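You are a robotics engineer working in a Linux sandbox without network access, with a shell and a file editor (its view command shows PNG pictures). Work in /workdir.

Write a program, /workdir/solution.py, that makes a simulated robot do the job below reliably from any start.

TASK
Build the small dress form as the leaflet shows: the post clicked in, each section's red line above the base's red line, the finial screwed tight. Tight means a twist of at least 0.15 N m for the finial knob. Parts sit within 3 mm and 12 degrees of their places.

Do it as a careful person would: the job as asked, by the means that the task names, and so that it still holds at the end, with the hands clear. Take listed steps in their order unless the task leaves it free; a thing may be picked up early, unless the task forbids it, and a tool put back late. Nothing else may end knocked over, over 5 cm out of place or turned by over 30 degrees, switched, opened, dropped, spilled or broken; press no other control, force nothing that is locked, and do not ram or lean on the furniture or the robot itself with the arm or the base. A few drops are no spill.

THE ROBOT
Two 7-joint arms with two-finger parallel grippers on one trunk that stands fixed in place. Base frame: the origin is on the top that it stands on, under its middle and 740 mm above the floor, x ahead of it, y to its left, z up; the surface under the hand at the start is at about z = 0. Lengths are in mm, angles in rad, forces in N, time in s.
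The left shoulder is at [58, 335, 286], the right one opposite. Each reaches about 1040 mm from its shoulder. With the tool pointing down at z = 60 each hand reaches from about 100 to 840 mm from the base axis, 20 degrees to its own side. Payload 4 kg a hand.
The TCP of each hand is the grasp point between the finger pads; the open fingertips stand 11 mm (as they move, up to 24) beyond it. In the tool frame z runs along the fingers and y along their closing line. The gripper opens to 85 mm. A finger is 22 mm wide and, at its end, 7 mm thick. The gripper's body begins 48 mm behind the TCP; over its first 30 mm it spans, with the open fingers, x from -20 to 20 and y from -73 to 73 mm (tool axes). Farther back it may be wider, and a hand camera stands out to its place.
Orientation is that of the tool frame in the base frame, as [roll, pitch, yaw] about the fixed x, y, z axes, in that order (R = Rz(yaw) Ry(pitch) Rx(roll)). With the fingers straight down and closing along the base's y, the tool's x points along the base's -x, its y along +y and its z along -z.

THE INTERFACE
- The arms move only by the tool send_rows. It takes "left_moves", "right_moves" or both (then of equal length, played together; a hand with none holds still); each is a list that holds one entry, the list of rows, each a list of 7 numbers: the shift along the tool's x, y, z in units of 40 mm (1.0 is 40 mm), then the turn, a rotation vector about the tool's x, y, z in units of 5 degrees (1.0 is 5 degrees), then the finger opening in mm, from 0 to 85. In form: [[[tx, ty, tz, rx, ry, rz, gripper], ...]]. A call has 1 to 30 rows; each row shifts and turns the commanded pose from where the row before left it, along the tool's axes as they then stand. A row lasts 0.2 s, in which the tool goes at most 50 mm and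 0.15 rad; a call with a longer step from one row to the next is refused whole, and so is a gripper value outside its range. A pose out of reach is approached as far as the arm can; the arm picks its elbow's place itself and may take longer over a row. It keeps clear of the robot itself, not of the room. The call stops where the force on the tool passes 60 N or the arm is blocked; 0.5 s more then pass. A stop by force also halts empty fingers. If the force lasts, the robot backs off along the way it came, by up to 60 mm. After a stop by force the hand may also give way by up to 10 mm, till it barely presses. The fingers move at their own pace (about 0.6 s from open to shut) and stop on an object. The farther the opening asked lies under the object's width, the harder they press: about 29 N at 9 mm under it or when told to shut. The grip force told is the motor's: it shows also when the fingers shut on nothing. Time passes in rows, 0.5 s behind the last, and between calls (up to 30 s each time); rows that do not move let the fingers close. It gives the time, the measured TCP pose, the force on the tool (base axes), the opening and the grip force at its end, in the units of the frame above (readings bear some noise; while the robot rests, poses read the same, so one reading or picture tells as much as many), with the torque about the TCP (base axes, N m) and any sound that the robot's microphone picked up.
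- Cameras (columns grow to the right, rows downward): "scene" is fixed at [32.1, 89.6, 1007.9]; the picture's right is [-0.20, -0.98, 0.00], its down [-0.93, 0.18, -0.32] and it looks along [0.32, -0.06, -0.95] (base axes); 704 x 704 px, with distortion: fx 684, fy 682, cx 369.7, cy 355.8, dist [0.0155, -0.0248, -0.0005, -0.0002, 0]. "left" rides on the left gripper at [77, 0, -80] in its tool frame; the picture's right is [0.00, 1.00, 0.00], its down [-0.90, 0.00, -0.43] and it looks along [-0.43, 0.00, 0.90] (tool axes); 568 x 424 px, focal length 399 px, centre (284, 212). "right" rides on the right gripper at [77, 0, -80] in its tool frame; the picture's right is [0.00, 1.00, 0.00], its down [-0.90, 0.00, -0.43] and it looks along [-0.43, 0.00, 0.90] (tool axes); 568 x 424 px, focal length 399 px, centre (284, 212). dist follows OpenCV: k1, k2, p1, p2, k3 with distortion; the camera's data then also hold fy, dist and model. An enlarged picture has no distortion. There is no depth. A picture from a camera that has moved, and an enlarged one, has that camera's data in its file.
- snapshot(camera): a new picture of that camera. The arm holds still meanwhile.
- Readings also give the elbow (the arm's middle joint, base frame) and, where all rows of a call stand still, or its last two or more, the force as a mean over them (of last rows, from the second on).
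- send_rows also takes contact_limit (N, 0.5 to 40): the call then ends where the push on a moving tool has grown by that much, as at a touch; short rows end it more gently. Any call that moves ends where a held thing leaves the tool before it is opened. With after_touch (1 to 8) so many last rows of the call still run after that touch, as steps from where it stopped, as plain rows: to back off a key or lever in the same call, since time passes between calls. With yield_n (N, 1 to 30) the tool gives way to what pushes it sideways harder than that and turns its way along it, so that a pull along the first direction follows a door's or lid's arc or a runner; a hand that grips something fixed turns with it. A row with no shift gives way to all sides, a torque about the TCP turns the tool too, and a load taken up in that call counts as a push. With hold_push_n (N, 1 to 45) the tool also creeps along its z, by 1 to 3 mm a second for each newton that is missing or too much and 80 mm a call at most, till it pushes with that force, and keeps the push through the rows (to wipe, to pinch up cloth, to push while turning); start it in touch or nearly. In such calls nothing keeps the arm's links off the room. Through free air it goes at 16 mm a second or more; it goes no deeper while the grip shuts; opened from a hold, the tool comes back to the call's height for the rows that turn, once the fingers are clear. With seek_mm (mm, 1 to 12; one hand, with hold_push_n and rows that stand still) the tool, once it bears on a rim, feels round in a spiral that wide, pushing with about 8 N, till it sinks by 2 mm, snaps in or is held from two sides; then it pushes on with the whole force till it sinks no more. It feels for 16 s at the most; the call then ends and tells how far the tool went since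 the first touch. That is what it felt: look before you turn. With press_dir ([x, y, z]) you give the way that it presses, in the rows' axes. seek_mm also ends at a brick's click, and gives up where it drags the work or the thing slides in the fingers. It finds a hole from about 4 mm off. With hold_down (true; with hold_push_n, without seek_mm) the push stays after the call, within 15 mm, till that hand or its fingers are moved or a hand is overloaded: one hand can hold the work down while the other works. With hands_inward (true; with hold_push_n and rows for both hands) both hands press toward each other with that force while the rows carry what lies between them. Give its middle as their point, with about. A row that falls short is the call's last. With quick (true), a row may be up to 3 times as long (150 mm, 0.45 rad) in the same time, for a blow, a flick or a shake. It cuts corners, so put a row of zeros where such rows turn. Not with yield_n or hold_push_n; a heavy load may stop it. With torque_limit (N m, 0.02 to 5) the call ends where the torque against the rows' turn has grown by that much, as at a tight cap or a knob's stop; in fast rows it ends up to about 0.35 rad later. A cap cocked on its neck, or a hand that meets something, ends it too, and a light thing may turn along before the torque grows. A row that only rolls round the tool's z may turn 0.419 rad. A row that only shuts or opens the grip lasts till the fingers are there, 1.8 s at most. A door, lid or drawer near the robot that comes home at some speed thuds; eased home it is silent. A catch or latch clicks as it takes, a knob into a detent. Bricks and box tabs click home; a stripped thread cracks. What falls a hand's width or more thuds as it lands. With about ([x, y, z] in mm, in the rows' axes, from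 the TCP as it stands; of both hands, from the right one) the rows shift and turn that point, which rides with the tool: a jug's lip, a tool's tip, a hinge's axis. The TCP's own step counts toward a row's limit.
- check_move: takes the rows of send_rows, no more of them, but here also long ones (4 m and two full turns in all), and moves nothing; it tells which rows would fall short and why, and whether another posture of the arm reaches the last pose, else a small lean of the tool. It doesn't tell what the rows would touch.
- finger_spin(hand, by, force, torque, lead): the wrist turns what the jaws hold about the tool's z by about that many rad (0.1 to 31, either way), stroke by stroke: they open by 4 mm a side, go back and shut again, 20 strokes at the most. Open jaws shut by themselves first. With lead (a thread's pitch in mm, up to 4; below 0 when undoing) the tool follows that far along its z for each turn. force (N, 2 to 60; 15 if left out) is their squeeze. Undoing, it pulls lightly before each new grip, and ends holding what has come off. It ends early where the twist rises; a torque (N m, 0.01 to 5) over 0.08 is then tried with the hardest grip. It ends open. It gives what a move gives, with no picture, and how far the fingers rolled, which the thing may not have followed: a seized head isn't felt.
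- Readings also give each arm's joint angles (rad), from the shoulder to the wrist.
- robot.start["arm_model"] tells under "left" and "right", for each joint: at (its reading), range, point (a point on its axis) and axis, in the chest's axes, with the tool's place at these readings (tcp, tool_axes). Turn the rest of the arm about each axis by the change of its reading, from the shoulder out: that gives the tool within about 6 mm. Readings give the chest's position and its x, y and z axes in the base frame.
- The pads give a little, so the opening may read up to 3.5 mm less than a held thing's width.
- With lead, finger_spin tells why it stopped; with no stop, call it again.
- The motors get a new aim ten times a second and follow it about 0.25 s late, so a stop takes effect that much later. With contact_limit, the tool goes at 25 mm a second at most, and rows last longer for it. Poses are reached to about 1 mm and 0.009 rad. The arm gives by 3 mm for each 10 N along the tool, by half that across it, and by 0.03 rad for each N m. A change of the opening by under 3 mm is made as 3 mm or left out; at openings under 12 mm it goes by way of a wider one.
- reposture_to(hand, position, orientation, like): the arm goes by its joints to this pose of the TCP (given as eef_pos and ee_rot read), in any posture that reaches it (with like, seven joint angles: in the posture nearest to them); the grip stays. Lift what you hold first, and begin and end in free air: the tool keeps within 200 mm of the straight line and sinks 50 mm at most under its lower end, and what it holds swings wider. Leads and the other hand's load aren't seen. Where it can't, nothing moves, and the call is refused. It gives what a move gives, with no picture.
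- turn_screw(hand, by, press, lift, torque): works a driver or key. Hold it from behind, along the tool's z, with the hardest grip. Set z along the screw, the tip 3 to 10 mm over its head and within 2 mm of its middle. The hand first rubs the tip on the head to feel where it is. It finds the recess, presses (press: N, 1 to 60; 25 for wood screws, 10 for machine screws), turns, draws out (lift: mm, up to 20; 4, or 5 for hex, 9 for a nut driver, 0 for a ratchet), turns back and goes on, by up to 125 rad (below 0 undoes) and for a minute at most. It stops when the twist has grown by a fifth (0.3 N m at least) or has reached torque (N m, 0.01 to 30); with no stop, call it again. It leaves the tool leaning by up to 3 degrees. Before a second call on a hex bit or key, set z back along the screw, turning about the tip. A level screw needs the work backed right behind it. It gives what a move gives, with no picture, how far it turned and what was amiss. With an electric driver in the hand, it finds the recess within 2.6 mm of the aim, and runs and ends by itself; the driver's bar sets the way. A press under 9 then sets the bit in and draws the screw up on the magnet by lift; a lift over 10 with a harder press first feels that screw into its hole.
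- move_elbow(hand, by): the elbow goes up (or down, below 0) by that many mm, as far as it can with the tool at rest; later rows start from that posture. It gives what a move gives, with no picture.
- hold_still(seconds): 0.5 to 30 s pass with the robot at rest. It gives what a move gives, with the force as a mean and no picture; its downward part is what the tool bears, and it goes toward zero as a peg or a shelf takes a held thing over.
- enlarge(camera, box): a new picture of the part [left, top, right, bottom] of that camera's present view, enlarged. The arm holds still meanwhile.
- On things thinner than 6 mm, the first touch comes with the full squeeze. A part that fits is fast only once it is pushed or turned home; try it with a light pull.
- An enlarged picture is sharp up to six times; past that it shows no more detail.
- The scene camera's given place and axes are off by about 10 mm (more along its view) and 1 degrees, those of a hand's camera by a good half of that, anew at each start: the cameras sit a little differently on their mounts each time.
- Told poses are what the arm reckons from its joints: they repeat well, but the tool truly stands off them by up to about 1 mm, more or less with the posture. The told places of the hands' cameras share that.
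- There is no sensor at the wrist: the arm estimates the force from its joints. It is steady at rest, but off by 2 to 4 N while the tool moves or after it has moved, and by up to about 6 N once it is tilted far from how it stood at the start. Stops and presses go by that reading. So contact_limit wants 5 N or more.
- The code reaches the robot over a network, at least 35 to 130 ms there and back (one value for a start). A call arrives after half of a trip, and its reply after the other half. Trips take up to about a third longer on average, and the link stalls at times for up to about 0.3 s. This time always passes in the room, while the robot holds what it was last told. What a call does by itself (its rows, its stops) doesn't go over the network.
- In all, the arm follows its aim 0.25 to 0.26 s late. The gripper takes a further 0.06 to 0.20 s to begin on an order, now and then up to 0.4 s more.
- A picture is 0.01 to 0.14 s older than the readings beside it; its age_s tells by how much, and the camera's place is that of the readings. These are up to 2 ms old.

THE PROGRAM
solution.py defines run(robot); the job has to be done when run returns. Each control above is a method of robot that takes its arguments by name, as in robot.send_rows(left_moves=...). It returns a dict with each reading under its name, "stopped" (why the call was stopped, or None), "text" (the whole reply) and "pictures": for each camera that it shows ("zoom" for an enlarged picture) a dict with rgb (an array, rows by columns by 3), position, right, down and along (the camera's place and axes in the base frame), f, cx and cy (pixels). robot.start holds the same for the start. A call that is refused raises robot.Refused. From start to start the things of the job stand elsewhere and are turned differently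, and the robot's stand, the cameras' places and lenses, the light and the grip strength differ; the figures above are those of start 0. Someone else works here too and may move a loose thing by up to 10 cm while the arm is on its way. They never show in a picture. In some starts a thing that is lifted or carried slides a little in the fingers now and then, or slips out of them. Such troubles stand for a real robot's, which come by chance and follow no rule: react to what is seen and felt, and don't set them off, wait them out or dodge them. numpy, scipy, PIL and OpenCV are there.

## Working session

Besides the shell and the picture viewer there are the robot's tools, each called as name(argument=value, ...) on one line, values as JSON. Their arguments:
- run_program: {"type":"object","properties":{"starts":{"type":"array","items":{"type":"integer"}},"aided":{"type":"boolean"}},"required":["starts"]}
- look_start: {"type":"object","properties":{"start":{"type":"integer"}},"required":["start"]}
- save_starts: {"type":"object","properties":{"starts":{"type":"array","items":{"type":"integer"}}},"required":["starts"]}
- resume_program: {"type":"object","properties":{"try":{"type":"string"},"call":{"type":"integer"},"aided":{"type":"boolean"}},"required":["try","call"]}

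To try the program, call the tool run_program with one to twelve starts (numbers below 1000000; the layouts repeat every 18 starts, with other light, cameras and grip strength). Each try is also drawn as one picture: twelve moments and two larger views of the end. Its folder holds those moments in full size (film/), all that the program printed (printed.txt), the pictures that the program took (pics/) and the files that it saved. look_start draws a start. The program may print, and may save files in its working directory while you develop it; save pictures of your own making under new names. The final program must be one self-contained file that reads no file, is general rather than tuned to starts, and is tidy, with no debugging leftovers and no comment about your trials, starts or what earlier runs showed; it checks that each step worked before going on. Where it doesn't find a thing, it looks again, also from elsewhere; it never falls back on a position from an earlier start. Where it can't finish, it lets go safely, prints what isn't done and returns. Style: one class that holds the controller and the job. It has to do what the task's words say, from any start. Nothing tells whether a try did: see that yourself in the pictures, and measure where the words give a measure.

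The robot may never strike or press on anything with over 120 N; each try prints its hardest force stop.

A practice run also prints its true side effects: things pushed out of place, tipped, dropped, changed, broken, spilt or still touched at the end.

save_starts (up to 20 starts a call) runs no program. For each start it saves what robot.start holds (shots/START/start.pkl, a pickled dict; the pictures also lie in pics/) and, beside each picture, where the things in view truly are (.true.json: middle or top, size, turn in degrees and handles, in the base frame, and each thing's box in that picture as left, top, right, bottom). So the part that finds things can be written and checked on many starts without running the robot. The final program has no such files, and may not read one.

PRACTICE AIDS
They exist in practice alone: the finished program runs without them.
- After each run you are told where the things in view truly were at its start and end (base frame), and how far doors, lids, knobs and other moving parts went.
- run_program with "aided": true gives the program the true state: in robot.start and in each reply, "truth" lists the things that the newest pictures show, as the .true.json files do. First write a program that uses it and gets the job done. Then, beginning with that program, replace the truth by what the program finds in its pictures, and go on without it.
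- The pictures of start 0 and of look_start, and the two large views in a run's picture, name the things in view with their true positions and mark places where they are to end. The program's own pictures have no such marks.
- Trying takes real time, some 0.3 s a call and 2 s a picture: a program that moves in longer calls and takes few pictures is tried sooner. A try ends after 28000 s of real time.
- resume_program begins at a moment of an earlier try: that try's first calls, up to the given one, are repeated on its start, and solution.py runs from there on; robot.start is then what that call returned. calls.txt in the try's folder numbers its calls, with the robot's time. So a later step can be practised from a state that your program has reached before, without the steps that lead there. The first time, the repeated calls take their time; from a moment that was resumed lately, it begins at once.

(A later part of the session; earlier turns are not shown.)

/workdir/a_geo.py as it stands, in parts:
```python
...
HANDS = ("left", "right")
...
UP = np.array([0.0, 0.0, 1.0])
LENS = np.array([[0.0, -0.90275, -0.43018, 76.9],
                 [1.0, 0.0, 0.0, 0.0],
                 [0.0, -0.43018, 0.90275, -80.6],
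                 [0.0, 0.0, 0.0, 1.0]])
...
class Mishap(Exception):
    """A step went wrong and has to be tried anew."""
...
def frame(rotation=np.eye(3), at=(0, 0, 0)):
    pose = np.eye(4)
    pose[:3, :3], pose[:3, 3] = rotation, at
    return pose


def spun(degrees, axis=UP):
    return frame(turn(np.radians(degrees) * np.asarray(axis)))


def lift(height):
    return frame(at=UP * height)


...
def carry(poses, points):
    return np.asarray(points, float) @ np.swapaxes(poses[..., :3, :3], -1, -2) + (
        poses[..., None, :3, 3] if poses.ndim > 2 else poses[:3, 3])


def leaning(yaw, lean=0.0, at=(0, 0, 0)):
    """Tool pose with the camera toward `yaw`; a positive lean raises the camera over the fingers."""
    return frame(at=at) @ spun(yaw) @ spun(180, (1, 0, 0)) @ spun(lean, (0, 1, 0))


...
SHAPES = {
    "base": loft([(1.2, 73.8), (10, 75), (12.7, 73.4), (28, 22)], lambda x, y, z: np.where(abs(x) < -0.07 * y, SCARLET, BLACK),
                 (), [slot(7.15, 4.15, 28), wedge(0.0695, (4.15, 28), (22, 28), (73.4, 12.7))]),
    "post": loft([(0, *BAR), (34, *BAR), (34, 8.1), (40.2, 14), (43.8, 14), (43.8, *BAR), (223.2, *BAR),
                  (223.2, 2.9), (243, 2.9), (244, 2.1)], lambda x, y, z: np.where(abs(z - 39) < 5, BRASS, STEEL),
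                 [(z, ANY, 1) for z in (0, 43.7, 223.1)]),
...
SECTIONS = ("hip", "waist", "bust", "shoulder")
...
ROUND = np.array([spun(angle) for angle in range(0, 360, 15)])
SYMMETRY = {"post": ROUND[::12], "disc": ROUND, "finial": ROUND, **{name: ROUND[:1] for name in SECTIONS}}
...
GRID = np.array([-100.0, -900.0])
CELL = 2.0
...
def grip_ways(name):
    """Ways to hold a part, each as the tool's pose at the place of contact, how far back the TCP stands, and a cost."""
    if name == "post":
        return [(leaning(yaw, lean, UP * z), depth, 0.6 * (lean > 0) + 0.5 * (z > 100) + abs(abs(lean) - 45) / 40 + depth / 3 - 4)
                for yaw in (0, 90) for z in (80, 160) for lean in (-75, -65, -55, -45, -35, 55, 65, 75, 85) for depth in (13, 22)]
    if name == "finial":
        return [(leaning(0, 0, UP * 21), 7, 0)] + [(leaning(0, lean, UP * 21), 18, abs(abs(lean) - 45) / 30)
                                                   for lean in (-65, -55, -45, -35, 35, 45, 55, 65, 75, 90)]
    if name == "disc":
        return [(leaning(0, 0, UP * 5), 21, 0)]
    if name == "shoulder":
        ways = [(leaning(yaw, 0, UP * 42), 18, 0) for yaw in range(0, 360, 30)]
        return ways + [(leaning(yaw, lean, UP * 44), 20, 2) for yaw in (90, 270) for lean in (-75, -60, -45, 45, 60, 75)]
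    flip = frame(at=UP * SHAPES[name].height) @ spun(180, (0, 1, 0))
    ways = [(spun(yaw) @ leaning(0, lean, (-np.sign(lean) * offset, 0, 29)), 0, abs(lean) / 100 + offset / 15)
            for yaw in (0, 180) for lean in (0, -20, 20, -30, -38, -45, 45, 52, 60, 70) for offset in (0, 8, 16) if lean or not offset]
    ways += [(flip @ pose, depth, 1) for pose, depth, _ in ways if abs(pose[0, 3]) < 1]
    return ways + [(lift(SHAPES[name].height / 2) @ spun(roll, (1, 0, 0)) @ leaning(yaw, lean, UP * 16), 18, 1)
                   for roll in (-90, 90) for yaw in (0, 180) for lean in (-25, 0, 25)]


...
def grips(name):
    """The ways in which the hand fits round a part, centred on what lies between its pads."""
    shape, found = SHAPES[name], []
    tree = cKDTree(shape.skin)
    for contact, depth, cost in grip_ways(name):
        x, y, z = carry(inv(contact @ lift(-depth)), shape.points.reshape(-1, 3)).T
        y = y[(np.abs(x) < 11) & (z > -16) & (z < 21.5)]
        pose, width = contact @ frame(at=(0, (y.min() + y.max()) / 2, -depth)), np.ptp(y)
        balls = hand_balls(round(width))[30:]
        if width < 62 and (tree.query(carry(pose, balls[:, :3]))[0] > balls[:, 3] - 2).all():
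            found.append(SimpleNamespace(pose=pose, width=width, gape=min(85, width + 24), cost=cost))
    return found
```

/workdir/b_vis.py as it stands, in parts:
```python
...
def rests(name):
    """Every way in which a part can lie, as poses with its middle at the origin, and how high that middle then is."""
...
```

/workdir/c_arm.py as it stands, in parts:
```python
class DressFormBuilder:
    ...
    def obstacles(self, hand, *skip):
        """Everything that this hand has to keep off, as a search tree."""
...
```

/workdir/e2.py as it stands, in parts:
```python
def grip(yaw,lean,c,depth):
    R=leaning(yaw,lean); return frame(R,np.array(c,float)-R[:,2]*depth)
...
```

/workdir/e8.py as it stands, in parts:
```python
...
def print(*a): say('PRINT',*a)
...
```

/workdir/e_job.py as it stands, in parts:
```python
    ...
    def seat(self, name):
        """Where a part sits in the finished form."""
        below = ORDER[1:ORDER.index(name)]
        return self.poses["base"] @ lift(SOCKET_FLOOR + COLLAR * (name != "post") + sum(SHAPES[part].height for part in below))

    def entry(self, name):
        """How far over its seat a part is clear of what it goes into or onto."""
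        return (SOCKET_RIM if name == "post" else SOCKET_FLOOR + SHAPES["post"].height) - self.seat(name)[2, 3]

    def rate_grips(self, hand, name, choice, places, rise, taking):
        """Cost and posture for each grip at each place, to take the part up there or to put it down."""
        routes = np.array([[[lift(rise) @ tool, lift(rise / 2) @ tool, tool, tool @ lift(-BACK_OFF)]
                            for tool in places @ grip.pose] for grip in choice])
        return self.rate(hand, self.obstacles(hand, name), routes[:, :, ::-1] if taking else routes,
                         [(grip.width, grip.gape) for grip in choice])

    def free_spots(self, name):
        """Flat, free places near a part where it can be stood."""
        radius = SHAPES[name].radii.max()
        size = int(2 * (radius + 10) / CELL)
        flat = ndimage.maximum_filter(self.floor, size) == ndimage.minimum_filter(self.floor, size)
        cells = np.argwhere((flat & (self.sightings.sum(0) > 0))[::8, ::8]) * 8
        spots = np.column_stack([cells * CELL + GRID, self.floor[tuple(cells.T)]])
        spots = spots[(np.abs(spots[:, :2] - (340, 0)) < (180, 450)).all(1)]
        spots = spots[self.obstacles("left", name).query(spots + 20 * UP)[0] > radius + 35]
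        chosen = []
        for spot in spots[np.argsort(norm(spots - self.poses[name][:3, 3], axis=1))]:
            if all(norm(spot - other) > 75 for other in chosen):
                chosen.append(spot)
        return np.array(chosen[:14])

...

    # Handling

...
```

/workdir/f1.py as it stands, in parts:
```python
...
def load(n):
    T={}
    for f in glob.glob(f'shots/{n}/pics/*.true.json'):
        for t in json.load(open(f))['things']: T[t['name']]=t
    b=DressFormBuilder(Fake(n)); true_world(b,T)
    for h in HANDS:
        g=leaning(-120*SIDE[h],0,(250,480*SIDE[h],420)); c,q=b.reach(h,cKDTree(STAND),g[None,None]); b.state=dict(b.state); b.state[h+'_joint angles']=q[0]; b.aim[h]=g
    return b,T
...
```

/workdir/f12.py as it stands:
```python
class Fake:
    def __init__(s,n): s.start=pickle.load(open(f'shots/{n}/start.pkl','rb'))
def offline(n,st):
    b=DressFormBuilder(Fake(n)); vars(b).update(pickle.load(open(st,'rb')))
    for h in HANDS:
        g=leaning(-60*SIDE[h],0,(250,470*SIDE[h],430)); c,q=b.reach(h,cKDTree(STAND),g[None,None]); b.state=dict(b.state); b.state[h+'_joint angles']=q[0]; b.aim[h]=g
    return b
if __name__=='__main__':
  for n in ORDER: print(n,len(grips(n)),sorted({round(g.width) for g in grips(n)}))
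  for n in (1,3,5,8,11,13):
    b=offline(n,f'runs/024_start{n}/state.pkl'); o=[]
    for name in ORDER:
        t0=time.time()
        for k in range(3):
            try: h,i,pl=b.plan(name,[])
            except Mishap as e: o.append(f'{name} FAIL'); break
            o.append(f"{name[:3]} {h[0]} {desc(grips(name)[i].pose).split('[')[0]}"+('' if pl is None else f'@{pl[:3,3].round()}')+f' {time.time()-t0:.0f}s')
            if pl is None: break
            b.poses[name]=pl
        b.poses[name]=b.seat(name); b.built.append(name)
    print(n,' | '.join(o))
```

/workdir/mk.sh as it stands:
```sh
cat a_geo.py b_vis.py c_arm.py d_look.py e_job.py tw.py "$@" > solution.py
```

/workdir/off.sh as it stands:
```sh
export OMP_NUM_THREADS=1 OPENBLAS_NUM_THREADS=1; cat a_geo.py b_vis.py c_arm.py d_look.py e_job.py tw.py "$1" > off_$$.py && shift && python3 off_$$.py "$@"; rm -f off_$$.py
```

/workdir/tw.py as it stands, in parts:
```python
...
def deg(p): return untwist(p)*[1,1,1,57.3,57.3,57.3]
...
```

```bash
cd /workdir; python3 - <<'E'
s=open('a_geo.py').read()
s=s.replace('''        return [(leaning(0, 0, UP * 21), 7, 0)] + [(leaning(0, lean, UP * 21), 18, abs(abs(lean) - 45) / 30)
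                                                   for lean in (-65, -55, -45, -35, 35, 45, 55, 65, 75, 90)]''','''        return [(leaning(0, 0, UP * 21), 7, 0)] + [(leaning(0, lean, UP * 21), 18, abs(abs(lean) % 90 - 45) / 30)
                                                   for lean in (-125, -65, -55, -45, -35, 35, 45, 55, 65, 90, 115, 135)]''')
s=s.replace('''        return [(leaning(0, 0, UP * 5), 21, 0)]
''','''        return [(leaning(0, 0, UP * 5), 21, 0)] + [(leaning(0, lean, UP * 8.5) @ frame(at=(6.5 * np.sign(lean), 0, 0)), 18.6,
                                                    abs(lean) / 30) for lean in (-50, -35, -20, 20, 35, 50)]
''').replace("gape=min(85, width + 24)","gape=width + (24 if name in SECTIONS else 18)")
open('a_geo.py','w').write(s)
s=open('e_job.py').read()
a=s.index('    def free_spots'); b=s.index('    # Handling')
s=s[:a]+'''    def free_spots(self, name, near):
        """Flat, free places where a part can be set down, the nearest first."""
        radius = SHAPES[name].radii.max()
        size = int(2 * (radius + 10) / CELL)
        flat = ndimage.maximum_filter(self.floor, size) == ndimage.minimum_filter(self.floor, size)
        cells = np.argwhere((flat & (self.sightings.sum(0) > 0))[::8, ::8]) * 8
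        spots = np.column_stack([cells * CELL + GRID, self.floor[tuple(cells.T)]])
        spots = spots[(np.abs(spots[:, :2] - (340, 0)) < (180, 450)).all(1)]
        spots = spots[self.obstacles("left", name).query(spots + 20 * UP)[0] > radius + 35]
        chosen = []
        for spot in spots[np.argsort(norm(spots - near, axis=1))]:
            if all(norm(spot - other) > 75 for other in chosen):
                chosen.append(spot)
        return np.array(chosen[:12])

    def standing_places(self, name, hand, grip):
        """Places to stand a part up, from which this hand can take it by this grip, and their costs."""
        pose, round_part = self.poses[name], len(SYMMETRY[name]) > 1
        spots = self.free_spots(name, pose[:3, 3])
        places = np.array([frame(at=spot) @ yaw for spot in spots for yaw in ROUND[::2]])
        costs = self.rate_grips(hand, name, [grip], places, 60, True)[0].reshape(len(spots), -1)
        costs[:] = costs.min(1, keepdims=True) if round_part else costs
        costs = (costs + norm(spots - pose[:3, 3], axis=1)[:, None] / 400).ravel()
        tilts = [np.eye(4)]
        if not round_part and pose[2, 2] < 0.7:
            tilts += [spun(angle, axis) for axis in ((1, 0, 0), (0, 1, 0)) for angle in (-40, -32, 32, 40)]
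        tilts = np.array([lift(-carry(tilt, SHAPES[name].skin)[:, 2].min()) @ tilt for tilt in tilts])
        good = np.argsort(costs)[:48 if round_part else 24]
        return (places[good, None] @ tilts).reshape(-1, 4, 4), (costs[good, None] + 8 * (1 - tilts[:, 2, 2])).ravel()

    def lying_places(self, name):
        """Places to lay a part down as it lies, but handier, and their costs."""
        shape, pose, (turns, heights) = SHAPES[name], self.poses[name], rests(name)
        handy = np.array([380, 150 * np.sign(pose[1, 3]), 0])
        rest = (turns[:, 2, :3] @ pose[2, :3]).argmax()
        lying = lift(heights[rest]) @ turns[rest] @ spun(90 * (name == "post" and abs(pose[2, 0]) > 0.7))
        places = np.array([frame(at=spot) @ yaw @ lying for spot in self.free_spots(name, handy)[:6] for yaw in ROUND[::2]])
        gaps = self.obstacles("left", name).query(carry(places, shape.skin[::20]))[0].min(1)
        return places, np.where(gaps > 20, norm(places[:, :3, 3] - handy, axis=1) / 100, np.inf)

    def plan(self, name, shunned):
        """The next leg for a part: hand, grip, and where to set it down for a new grip (None: onto the form)."""
        choice, turns = grips(name), SYMMETRY[name]
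        costs = np.array([grip.cost for grip in choice])
        fitting = np.array([grip.pose[2, 2] < (-0.99 if name == "finial" else 0) for grip in choice])
        take, put = {}, {}
        for hand in HANDS:
            take[hand] = self.rate_grips(hand, name, choice, self.poses[name] @ turns, 60, True)[0].min(1) + costs
            take[hand] += [2 * shunned.count((hand, i)) for i in range(len(choice))]
            put[hand] = np.full(len(choice), np.inf)
            put[hand][fitting] = self.rate_grips(hand, name, list(itertools.compress(choice, fitting)),
                                                 self.seat(name) @ turns, self.entry(name) + 25, False)[0].min(1)
        legs = [(cost, hand, i, None) for hand in HANDS for i, cost in enumerate(take[hand] + put[hand])]
        least, last_hand, last = min((cost, hand, i) for hand in HANDS for i, cost in enumerate(put[hand] + costs))
        for detour in (2, 8)[name == "post":]:
            if min(leg[0] for leg in legs) > least + detour + 2:
                places, onward = self.standing_places(name, last_hand, choice[last]) if detour == 2 else self.lying_places(name)
                for hand in HANDS:
                    for i in filter(lambda i: np.isfinite(take[hand][i]), np.argsort(take[hand])[:5]):
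                        row = self.rate_grips(hand, name, [choice[i]], places, 60, False)[0][0] + onward
                        legs.append((take[hand][i] + row.min() + least + detour, hand, i, places[row.argmin()]))
        cost, *leg = min(legs, key=lambda leg: leg[0])
        if np.isinf(cost):
            raise Mishap("no hand can get at it")
        return leg

'''+s[b:]
open('e_job.py','w').write(s)
E
sed -i 's/for k in range(3):/for k in range(4):/' f12.py; sh off.sh f12.py
```

```text
post 72 [8, 14]
hip 64 [45, 55]
waist 78 [45, 46, 47, 49]
bust 80 [42, 54, 55]
shoulder 24 [26, 27, 28, 30, 34]
disc 7 [32]
finial 13 [27]
1 pos r y90 L-45  7s | hip l y180 L-45  2s | wai l y180 L-45  2s | bus r y180 L-20  2s | sho l y180 L0  1s | dis r y0 L20  6s | fin r y0 L35 @[ 460. -388.    0.] 5s | fin r y0 L0  7s
3 pos r y90 L-55  6s | hip l y0 L-30  2s | wai l y0 L-30  2s | bus r y180 L-38  3s | sho l y0 L0  1s | dis l y0 L0  5s | finial FAIL
5 pos r y90 L-45  7s | hip r y180 L-38  2s | wai l y0 L-38  3s | bus l y180 L-20  2s | sho l y0 L0  1s | dis l y0 L-35  4s | finial FAIL
8 pos l y90 L85  6s | hip l y180 L-45  2s | wai r y180 L-38  2s | bus r y0 L-38  3s | sho l y180 L0  1s | dis l y0 L0  8s | finial FAIL
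11 pos r y90 L-45  7s | hip r y0 L-30  2s | wai l y180 L-45  3s | bus l y0 L70 @[332. 172.   9.] 3s | bus l y180 L-38  5s | sho l y0 L0  1s | dis r y0 L-35  4s | fin l y0 L65 @[ 380. -276.    9.] 6s | fin r y0 L0  13s
13 pos r y90 L-35  6s | hip l y0 L60  2s | wai r y0 L-30  2s | bus r y180 L-20  2s | sho l y0 L0  1s | dis l y0 L20  6s | fin r y0 L-55 @[ 284. -132.    9.] 7s | fin l y0 L0  14s
```

```bash
cd /workdir; python3 - <<'E'
s=open('e_job.py').read()
s=s.replace('''        lying = lift(heights[rest]) @ turns[rest] @ spun(90 * (name == "post" and abs(pose[2, 0]) > 0.7))
        places = np.array([frame(at=spot) @ yaw @ lying for spot in self.free_spots(name, handy)[:6] for yaw in ROUND[::2]])
''','''        lying = lift(heights[rest]) @ turns[rest] @ ROUND[:1 if name in SECTIONS else None:6]
        places = np.vstack([frame(at=spot) @ yaw @ lying for spot in self.free_spots(name, handy)[:6] for yaw in ROUND[::3]])
''').replace("[:48 if round_part else 24]","[:84 if round_part else 24]")
open('e_job.py','w').write(s)
E
sed -i 's/for n in (1,3,5,8,11,13)/for n in (3,5,8)/' f12.py; sh off.sh f12.py | tail -3; sh mk.sh e8.py
```

```text
3 pos r y90 L-55  6s | hip l y0 L-30  2s | wai l y0 L-30  2s | bus r y180 L-38  2s | sho l y0 L0  1s | dis l y0 L0  5s | finial FAIL
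5 pos r y90 L-45  7s | hip r y180 L-38  2s | wai l y0 L-38  3s | bus l y180 L-20  2s | sho l y0 L0  1s | dis l y0 L-35  3s | finial FAIL
8 pos l y90 L85  6s | hip l y180 L-45  2s | wai r y180 L-38  2s | bus r y0 L-38  3s | sho l y180 L0  1s | dis l y0 L0  9s | fin l y0 L115 @[ 336. -133.   20.] 7s | fin r y0 L65 @[ 332. -132.    9.] 15s | fin l y0 L0  20s
```

run_program(starts=[1,2,4], aided=true)

```text
start 1: the program ran to its end; ended at 1610 s after 756 calls; force stops 0; side effects: none; picture: runs/025_start1/film.png
truly, at the start (base frame, mm): dress form base middle [320.0, -50.0, 14.0], turned -94.0 degrees; hip section middle [194.0, 261.0, 32.0], turned 128.0 degrees; waist section middle [453.0, 209.0, 23.0], turned -98.0 degrees; bust section middle [191.0, 141.0, 30.0], turned -112.0 degrees; shoulder section middle [393.0, 322.0, 30.0], turned 122.0 degrees; neck disc middle [304.0, -376.0, 14.0], turned -88.0 degrees; form post middle [360.0, -335.0, 27.0], turned 0.0 degrees; finial knob middle [240.0, -379.0, 22.0], turned 68.0 degrees; dress form leaflet middle [542.0, -107.0, 133.0], turned -91.0 degrees; torso parts board middle [276.0, 195.0, 5.0], turned -85.0 degrees; post parts board middle [315.0, -335.0, 14.0], turned -90.0 degrees; blue sample shorts middle [300.0, 493.0, 31.0], its own corners (two of the hem, then the upper outer ends) [[258.0, 453.0, 1.0], [385.0, 481.0, 2.0], [350.0, 530.0, 2.0], [214.0, 540.0, 1.0]], the middle of its top edge [303.0, 601.0, 4.0], 23% lying open
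truly, at the end (base frame, mm): dress form base middle [320.0, -50.0, 14.0], turned -94.0 degrees; hip section middle [194.0, 261.0, 32.0], turned 128.0 degrees; waist section middle [453.0, 209.0, 23.0], turned -98.0 degrees; bust section middle [191.0, 141.0, 30.0], turned -112.0 degrees; shoulder section middle [393.0, 322.0, 30.0], turned 122.0 degrees; neck disc middle [305.0, -376.0, 14.0], turned -88.0 degrees; form post middle [363.0, -336.0, 30.0], turned 3.0 degrees; finial knob middle [244.0, -379.0, 23.0], turned 22.0 degrees; dress form leaflet middle [542.0, -107.0, 133.0], turned -91.0 degrees; post parts board middle [316.0, -335.0, 14.0], turned -90.0 degrees; blue sample shorts middle [300.0, 493.0, 31.0], its own corners (two of the hem, then the upper outer ends) [[258.0, 453.0, 1.0], [385.0, 481.0, 2.0], [350.0, 530.0, 2.0], [214.0, 540.0, 1.0]], the middle of its top edge [303.0, 601.0, 4.0], 23% lying open

start 2: the program ran to its end; ended at 1179 s after 662 calls; force stops 0; side effects: none; picture: runs/025_start2/film.png
truly, at the start (base frame, mm): dress form base middle [392.0, -39.0, 14.0], turned 100.0 degrees; hip section middle [232.0, 346.0, 32.0], turned 146.0 degrees; waist section middle [444.0, 200.0, 32.0], turned 62.0 degrees; bust section middle [242.0, 214.0, 30.0], turned -137.0 degrees; shoulder section middle [417.0, 325.0, 33.0], turned -112.0 degrees; neck disc middle [309.0, -418.0, 14.0], turned 29.0 degrees; form post middle [403.0, -295.0, 27.0], turned 6.0 degrees; finial knob middle [272.0, -297.0, 22.0], turned -18.0 degrees; dress form leaflet middle [618.0, -54.0, 133.0], turned -89.0 degrees; post parts board middle [358.0, -300.0, 14.0], turned -84.0 degrees; torso parts board middle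 [344.0, 221.0, 5.0], turned -86.0 degrees; blue sample shorts middle [349.0, 493.0, 31.0], its own corners (two of the hem, then the upper outer ends) [[308.0, 453.0, 1.0], [435.0, 481.0, 2.0], [399.0, 530.0, 2.0], [264.0, 540.0, 1.0]], the middle of its top edge [353.0, 601.0, 4.0], 23% lying open
truly, at the end (base frame, mm): dress form base middle [391.0, -39.0, 14.0], turned 100.0 degrees; hip section middle [389.0, -38.0, 77.0], turned 101.0 degrees; waist section middle [493.0, 34.0, 23.0], turned 60.0 degrees; bust section middle [242.0, 214.0, 30.0], turned -137.0 degrees; shoulder section middle [417.0, 325.0, 33.0], turned -112.0 degrees; neck disc middle [309.0, -418.0, 14.0], turned 29.0 degrees; form post middle [391.0, -39.0, 132.0], turned 101.0 degrees; finial knob middle [273.0, -295.0, 22.0], turned 52.0 degrees; dress form leaflet middle [618.0, -54.0, 133.0], turned -89.0 degrees; post parts board middle [358.0, -300.0, 14.0], turned -84.0 degrees; torso parts board middle [344.0, 221.0, 5.0], turned -86.0 degrees

start 4: the program ran to its end; ended at 1676 s after 964 calls; force stops 0; side effects: none; picture: runs/025_start4/film.png
truly, at the start (base frame, mm): dress form base middle [356.0, -33.0, 14.0], turned -102.0 degrees; hip section middle [203.0, 288.0, 32.0], turned 80.0 degrees; waist section middle [369.0, 165.0, 32.0], turned -99.0 degrees; bust section middle [194.0, 169.0, 29.0], turned -178.0 degrees; shoulder section middle [402.0, 292.0, 33.0], turned -7.0 degrees; neck disc middle [218.0, -180.0, 14.0], turned -25.0 degrees; form post middle [321.0, -329.0, 27.0], turned -10.0 degrees; finial knob middle [452.0, -384.0, 14.0], turned 23.0 degrees; dress form leaflet middle [568.0, -55.0, 133.0], turned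 -89.0 degrees; torso parts board middle [307.0, 227.0, 5.0], turned -84.0 degrees; post parts board middle [277.0, -321.0, 14.0], turned -100.0 degrees; blue sample shorts middle [299.0, 493.0, 31.0], its own corners (two of the hem, then the upper outer ends) [[258.0, 453.0, 1.0], [385.0, 481.0, 2.0], [349.0, 530.0, 2.0], [214.0, 540.0, 1.0]], the middle of its top edge [303.0, 601.0, 4.0], 23% lying open
truly, at the end (base frame, mm): dress form base middle [356.0, -33.0, 14.0], turned -101.0 degrees; hip section middle [358.0, -32.0, 77.0], turned -101.0 degrees; waist section middle [355.0, -33.0, 122.0], turned -101.0 degrees; bust section middle [354.0, -33.0, 165.0], turned -101.0 degrees; shoulder section middle [403.0, 294.0, 33.0], turned -9.0 degrees; neck disc middle [218.0, -180.0, 14.0], turned -25.0 degrees; form post middle [356.0, -33.0, 132.0], turned 79.0 degrees; finial knob middle [452.0, -384.0, 14.0], turned 23.0 degrees; dress form leaflet middle [568.0, -55.0, 133.0], turned -89.0 degrees; torso parts board middle [307.0, 227.0, 5.0], turned -84.0 degrees
```

```bash
cd /workdir; grep -n -E "PRINT|TRUE|END" runs/025_start{1,2,4}/trace.txt | cut -c1-140 | cut -d/ -f2- | sed 's/.trace.txt//'; awk '/install post/,/recover/' runs/025_start1/trace.txt | head -32 | cut -c1-170
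```

```text
025_start1:57:PRINT post: the post does not go into the base; trying again
025_start1:107:PRINT post: the post does not go into the base; trying again
025_start1:157:PRINT post: the post does not go into the base; trying again
025_start1:207:PRINT post: the post does not go into the base; trying again
025_start1:246:PRINT post: the base is no longer where it was; trying again
025_start1:296:PRINT post: the post does not go into the base; trying again
025_start1:346:PRINT post: the post does not go into the base; trying again
025_start1:399:PRINT post: the post does not go into the base; trying again
025_start1:418:PRINT post: it is no longer where it was; trying again
025_start1:433:PRINT post: it is no longer where it was; trying again
025_start1:461:END calls 756 t 1609.4 cpu 188 []
025_start2:52:TRUE post [392.0, -39.0, 132.0] 101.0 0 want [392.8 -36.8 132. ] tilt 0.0 yaw 99.9
025_start2:81:TRUE hip [389.0, -38.0, 77.0] 101.0 0 want [392.8 -36.8  76.3] tilt 0.0 yaw 99.9
025_start2:96:PRINT waist: the way on is barred; trying again
025_start2:147:PRINT waist: it does not sit in the fingers as it should; trying again
025_start2:177:PRINT waist: no hand can get at it; trying again
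025_start2:204:PRINT waist: no hand can get at it; trying again
025_start2:235:PRINT waist: no hand can get at it; trying again
025_start2:263:PRINT waist: no hand can get at it; trying again
025_start2:294:PRINT waist: no hand can get at it; trying again
025_start2:321:PRINT waist: no hand can get at it; trying again
025_start2:351:PRINT waist: no hand can get at it; trying again
025_start2:378:PRINT waist: no hand can get at it; trying again
025_start2:426:END calls 662 t 1177.8 cpu 240 ['post', 'hip']
025_start4:68:TRUE post [356.0, -33.0, 132.0] 79.0 0 want [358.7 -33.9 132. ] tilt 0.0 yaw -101.5
025_start4:97:TRUE hip [358.0, -32.0, 77.0] -101.0 0 want [358.7 -33.9  76.3] tilt 0.0 yaw -101.5
025_start4:147:PRINT NOT SEATED waist
025_start4:148:TRUE waist [355.0, -32.0, 122.0] -101.0 0 want [358.7 -33.9 121.3] tilt 0.0 yaw -101.5
025_start4:177:PRINT NOT SEATED bust
025_start4:178:TRUE bust [354.0, -33.0, 165.0] -101.0 0 want [358.7 -33.9 164.8] tilt 0.0 yaw -101.5
025_start4:195:PRINT shoulder: the post is no longer where it was; trying again
025_start4:236:PRINT shoulder: the post is no longer where it was; trying again
025_start4:279:PRINT shoulder: the post is no longer where it was; trying again
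025_start4:322:PRINT shoulder: the post is no longer where it was; trying again
025_start4:365:PRINT shoulder: the post is no longer where it was; trying again
025_start4:408:PRINT shoulder: the post is no longer where it was; trying again
025_start4:449:PRINT shoulder: the post is no longer where it was; trying again
025_start4:492:PRINT shoulder: the post is no longer where it was; trying again
025_start4:535:PRINT shoulder: the post is no longer where it was; trying again
025_start4:576:PRINT shoulder: the post is no longer where it was; trying again
025_start4:617:END calls 964 t 1675.6 cpu 172 ['post', 'hip', 'waist', 'bust']
[76 t132] install post
  plan right y90 L-45 [ 0. 16. 96.] w 13.6 None
[76 t132] take right post .
    jaws 31.6 31.4 0.0
    fit 0 take post 2 0.42 [-3.4   3.78  0.22 -1.62 -0.52 -3.4 ] [ 359.3 -337.1   26.5] tilt 90.1 yaw 0.5
    fit 1 take post 1 0.40 [-0.17  1.63  0.58 -0.29  0.02  0.44] [ 359.4 -337.7   28.2] tilt 89.9 yaw 0.5
    fit 2 take post 3 0.40 [-0.07  0.42  0.02 -0.27 -0.02  1.36] [ 359.3 -337.2   27. ] tilt 89.9 yaw 0.5
    fit 3 take post 1 0.47 [ 0.02  0.82  0.15 -0.03  0.09 -0.03] [ 359.4 -337.3   27.8] tilt 89.9 yaw 0.6
    fit 4 take post 4 0.40 [-0.01  0.01 -0.17 -0.08 -0.02  0.5 ] [ 359.3 -337.    27.1] tilt 89.8 yaw 0.5
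    jaws 0 13.9 25.0
    fit 5 check_hold post 1 0.44 [-0.15 -0.05 -1.17 -0.2   0.35 -0.11] [ 358.1 -336.3   87.3] tilt 89.8 yaw 0.8
[91 t162] click_post
[91 t162] bring . 58.0
   -> bring .
    fit 6 check_hold post 1 0.37 [-0.45  0.46 -2.42 -0.63 -0.46  0.13] [321.7 -50.6 189.2] tilt 0.8 yaw 85.8
    fit 7 click_post base 2 0.41 [ 1.35  3.96  0.67  0.   -0.02 -0.  ] [323.9 -51.8  14.7] tilt 0.0 yaw -94.3
    steer True [323.94 -51.76  43.67] [-2.89 -0.71  0.01] [0.3, 0.3, -1.9]
    fit 8 check_hold post 1 0.49 [-0.15  0.21 -0.08 -0.27 -0.16 -0.69] [324.1 -51.9 165.3] tilt 0.3 yaw 85.3
    steer True [323.94 -51.76  31.67] [-2.16 -0.47  0.07] [-0.1, -0.2, -2.1]
     ! 102 193.3 send_rows ['the right tool went since the first touch: [0.2, 0.1, -1.9]']
    press (15,) {'seek_mm': 4} [322.92 -51.96  24.72] [-0.2, 0.1, 6.7]
    fit 9 check_hold post 1 0.49 [ 0.02  0.04  1.35  0.4   0.2  -0.14] [324.8 -52.2 187.8] tilt 0.4 yaw 85.4
    fit 10 click_post base 2 0.51 [-0.36  0.18  0.53  0.01 -0.04  0.02] [324.2 -51.4  14.5] tilt 0.0 yaw -94.2
    steer True [324.15 -51.42  43.53] [-2.72 -0.02 -0.34] [-0.9, 0.5, -1.9]
    fit 11 check_hold post 1 0.49 [ 0.02 -0.07 -0.    0.02  0.01  0.13] [324.3 -51.6 165.3] tilt 0.4 yaw 85.6
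    steer True [324.15 -51.42  31.53] [-2.31  0.91  0.79] [0.4, 1.2, -2.4]
     ! 112 218.9 send_rows ['the right tool went since the first touch: [0.8, 0.4, -2.0]']
    press (15,) {'seek_mm': 4} [323.65 -51.04  24.21] [-0.8, 0.1, 6.1]
    fit 12 check_hold post 1 0.48 [ 0.05  0.29  2.01  0.08  0.05 -0.34] [325.1 -52.2 188.6] tilt 0.4 yaw 85.8
    fit 13 click_post base 2 0.53 [-0.08 -0.23  0.7  -0.01 -0.04  0.13] [323.9 -51.3  14.7] tilt 0.0 yaw -94.1
    steer True [323.93 -51.33  43.7 ] [-2.72  0.24  0.34] [-0.7, 0.6, -2.5]
    fit 14 check_hold post 1 0.26 [-0.23  0.28  1.32 -0.13  0.18 -0.2 ] [324.1 -51.4 167.4] tilt 0.3 yaw 85.6
```

View /workdir/runs/025_start1/log0.png

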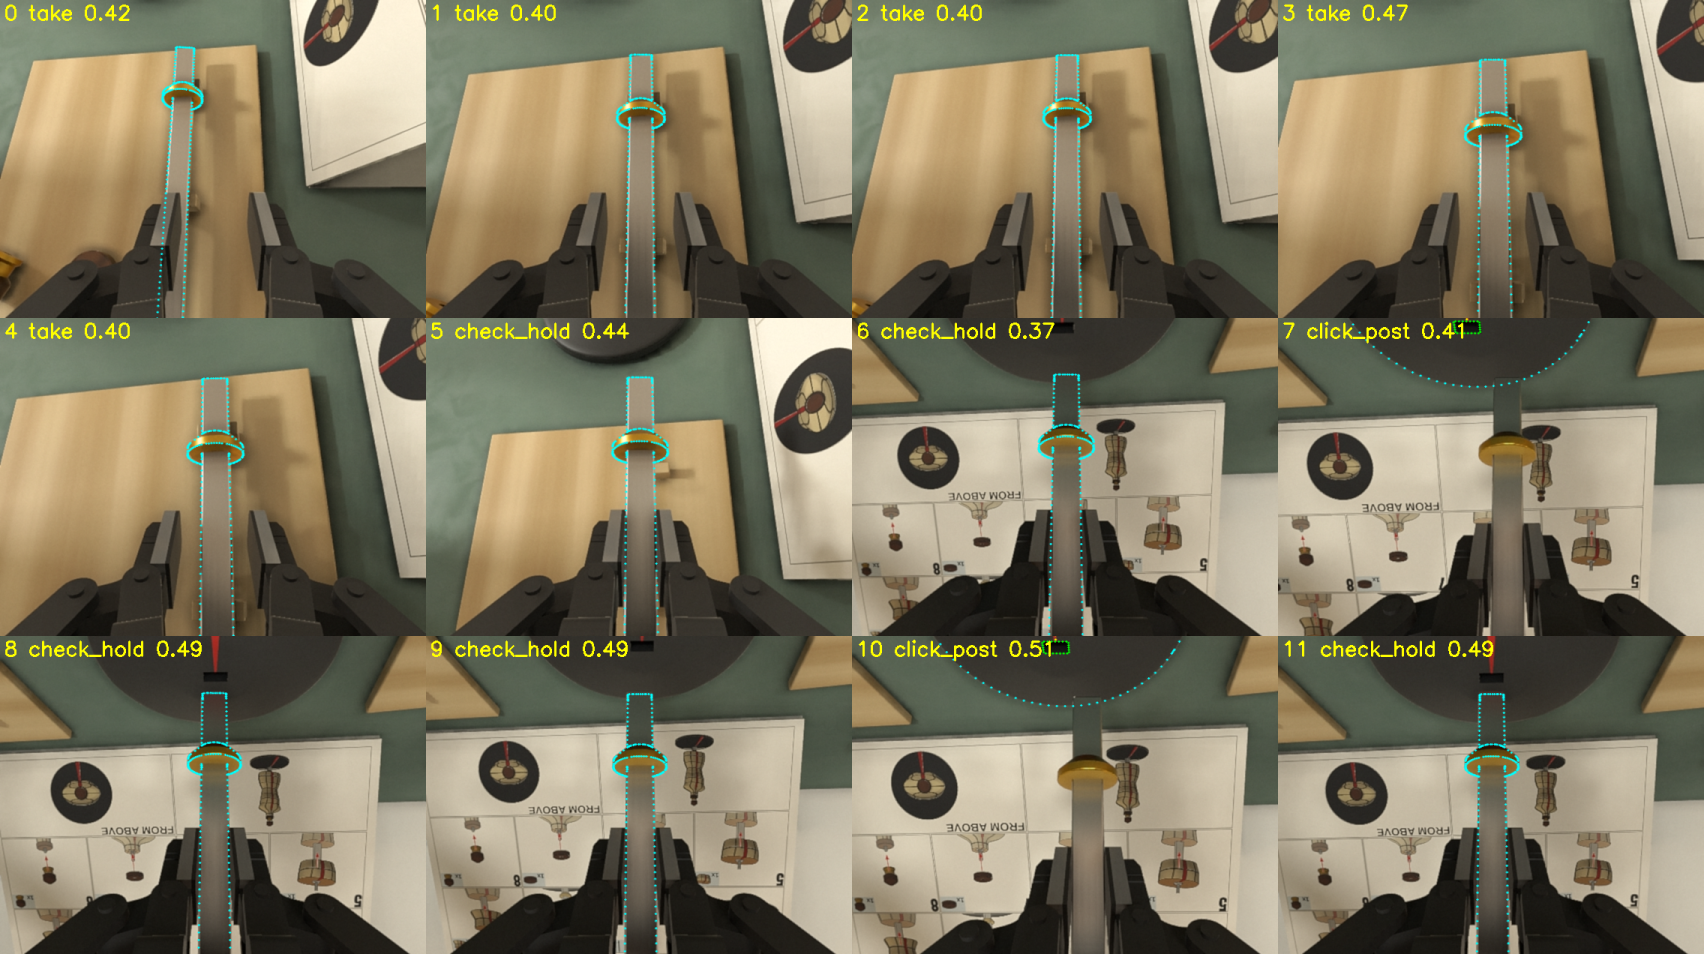

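```bash
cd /workdir; cat > f13.py <<'E'
for n in (0,1,2,4,7,9):
    s=pickle.load(open(f'shots/{n}/start.pkl','rb'))
    for h in HANDS:
        p=s['pictures'][h]; told=frame(Rotation.from_matrix(np.column_stack([p['right'],p['down'],p['along']])).as_matrix(),p['position'])
        R=frame(Rotation.from_euler('xyz',s[h+'_ee_rot']).as_matrix(),s[h+'_eef_pos'])
        print(n,h,deg(inv(R@LENS)@told),p['f'],p['cx'],p['cy'],p['rgb'].shape,[k for k in p if k not in('rgb','position','right','down','along','f','cx','cy')])
print(p['position'],p['right'],s[h+'_eef_pos'],s[h+'_ee_rot'])
E
sh off.sh f13.py; awk '/install hip/,/recover/' runs/025_start2/trace.txt | head -48 | cut -c1-170
```

```text
0 left [ 0.14  0.02 -0.45  0.07 -0.03  0.  ] 398.9 284.0 212.0 (424, 568, 3) ['age_s']
0 right [-0.65  0.42  0.15  0.04 -0.    0.02] 398.9 284.0 212.0 (424, 568, 3) ['age_s']
1 left [-0.2   0.17 -0.36  0.01 -0.03  0.02] 398.9 284.0 212.0 (424, 568, 3) ['age_s']
1 right [ 0.45  1.18  1.61  0.06 -0.07  0.  ] 398.9 284.0 212.0 (424, 568, 3) ['age_s']
2 left [ 0.18 -0.85  0.15  0.01  0.06  0.24] 398.9 284.0 212.0 (424, 568, 3) ['age_s']
2 right [ 0.87  0.5   0.12 -0.01  0.09  0.19] 398.9 284.0 212.0 (424, 568, 3) ['age_s']
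4 left [-0.23 -0.17 -0.02 -0.09  0.03  0.06] 398.9 284.0 212.0 (424, 568, 3) ['age_s']
4 right [-0.6  -0.18 -0.09 -0.07 -0.02  0.12] 398.9 284.0 212.0 (424, 568, 3) ['age_s']
7 left [ 0.07 -0.09 -0.04 -0.04  0.02 -0.04] 398.9 284.0 212.0 (424, 568, 3) ['age_s']
7 right [ 0.09 -0.54 -0.26 -0.01  0.02 -0.08] 398.9 284.0 212.0 (424, 568, 3) ['age_s']
9 left [-0.16 -0.2   0.01  0.06 -0.06  0.05] 398.9 284.0 212.0 (424, 568, 3) ['age_s']
9 right [-0.41 -0.04  0.09 -0.02 -0.13  0.02] 398.9 284.0 212.0 (424, 568, 3) ['age_s']
[ 363.6 -131.9  361.2] [ 0.  1. -0.] [440.5, -131.4, 280.7] [3.141, 0.0, -3.141]
[110 t206] install hip
  plan right y180 L-45 [-8.  2. 29.] w 55.0 None
[110 t206] take right hip .
    jaws 79.0 79.2 0.1
    fit 10 take hip 2 0.53 [ 1.35  1.33  0.15 -0.31  0.72 -0.16] [232.3 348.9  32.3] tilt 0.1 yaw 146.2
    fit 11 take hip 1 0.65 [ 0.36  0.5   0.16  0.   -0.95  0.09] [231.8 348.7  32.4] tilt 1.0 yaw 146.3
    fit 12 take hip 3 0.47 [ 0.69  0.13 -0.42  0.09 -0.16 -0.05] [231.7 349.2  31.9] tilt 0.2 yaw 146.2
    fit 13 take hip 1 0.78 [-0.52  0.37  0.44 -0.16 -0.27  0.06] [231.9 348.6  32.3] tilt 0.5 yaw 146.2
    fit 14 take hip 4 0.49 [ 0.1   0.01 -0.02 -0.01  0.03 -0.24] [231.6 349.2  31.8] tilt 0.2 yaw 145.9
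    jaws 0 50.8 20.7
    jaws 53.8 54.5 0.9
    fit 15 check_hold hip 1 0.79 [ 0.27  0.8   0.41 -0.38 -1.09  1.04] [231.2 348.3  92.4] tilt 1.0 yaw 146.8
[129 t235] thread hip
[129 t235] bring . 225.2
   -> bring .
    fit 16 aim_at_post post 2 0.61 [ 0.25  1.94  0.1   0.   -0.   -0.03] [390.9 -36.8 132.1] tilt 0.0 yaw 99.8
    fit 17 check_hold hip 1 0.75 [-0.12  0.04 -0.11 -0.01  0.19  0.04] [372.7 -40.2 303.3] tilt 0.3 yaw 99.8
    steer True [390.87 -36.85 274.  ] [ 0.23 -1.52 -0.96] [-1.1, 0.2, -0.2]
    fit 18 check_hold hip 1 0.75 [-0.09 -0.01  0.12  0.02 -0.14 -0.02] [391.6 -36.9 296.1] tilt 0.2 yaw 99.8
    steer True [390.87 -36.85 257.  ] [-0.56 -1.46 -0.45] [1.5, -0.7, 0.7]
    steer True [390.87 -36.85 225.2 ] [-0.66 -1.66  0.95] [-0.3, 1.2, 0.8]
    steer True [390.87 -36.85  58.8 ] [-1.47  0.77  1.63] [3.0, -0.4, 1.7]
    release [389.07 -36.46  52.94] [3.0, 1.4, 3.4]
    jaws 79.0 78.8 0.2
   -> thread .
[146 t266] seated right hip
    fit 19 seated hip 2 0.70 [ 1.13  2.2   0.93 -0.02 -0.32  1.39] [390.5 -36.   77.2] tilt 0.3 yaw 101.3
   -> seated True
TRUE hip [389.0, -38.0, 77.0] 101.0 0 want [392.8 -36.8  76.3] tilt 0.0 yaw 99.9
[150 t269] install waist
  plan left y0 L-45 [ 0. -1. 29.] w 46.8 None
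[152 t278] take left waist .
    jaws 70.8 71.2 0.1
    fit 20 take waist 2 0.52 [-0.87 -1.36  0.32 -1.02  0.13 -0.5 ] [444.4 197.5  32.1] tilt 0.4 yaw 61.3
    fit 21 take waist 1 0.70 [-0.01 -0.09 -0.1   0.02 -0.09 -0.06] [444.5 197.4  32. ] tilt 0.4 yaw 61.3
    fit 22 take waist 3 0.56 [-0.02 -0.03 -0.1  -0.   -0.12 -0.03] [444.4 197.4  32. ] tilt 0.4 yaw 61.3
    fit 23 take waist 1 0.67 [ 0.02 -0.35  0.34 -0.06  0.41  0.1 ] [444.7 197.3  32.3] tilt 0.6 yaw 61.4
    fit 24 take waist 4 0.55 [ 0.06 -0.01  0.03 -0.   -0.06 -0.08] [444.4 197.5  32. ] tilt 0.4 yaw 61.2
    jaws 0 43.2 20.4
    jaws 46.2 46.5 1.5
    fit 25 check_hold waist 1 0.18 [-0.17  0.52  1.23  0.59 -1.58  0.19] [443.8 197.8  93. ] tilt 1.8 yaw 61.4
[168 t297] thread waist
[168 t297] bring . 180.2
PRINT waist: the way on is barred; trying again
[168 t297] recover left waist
```

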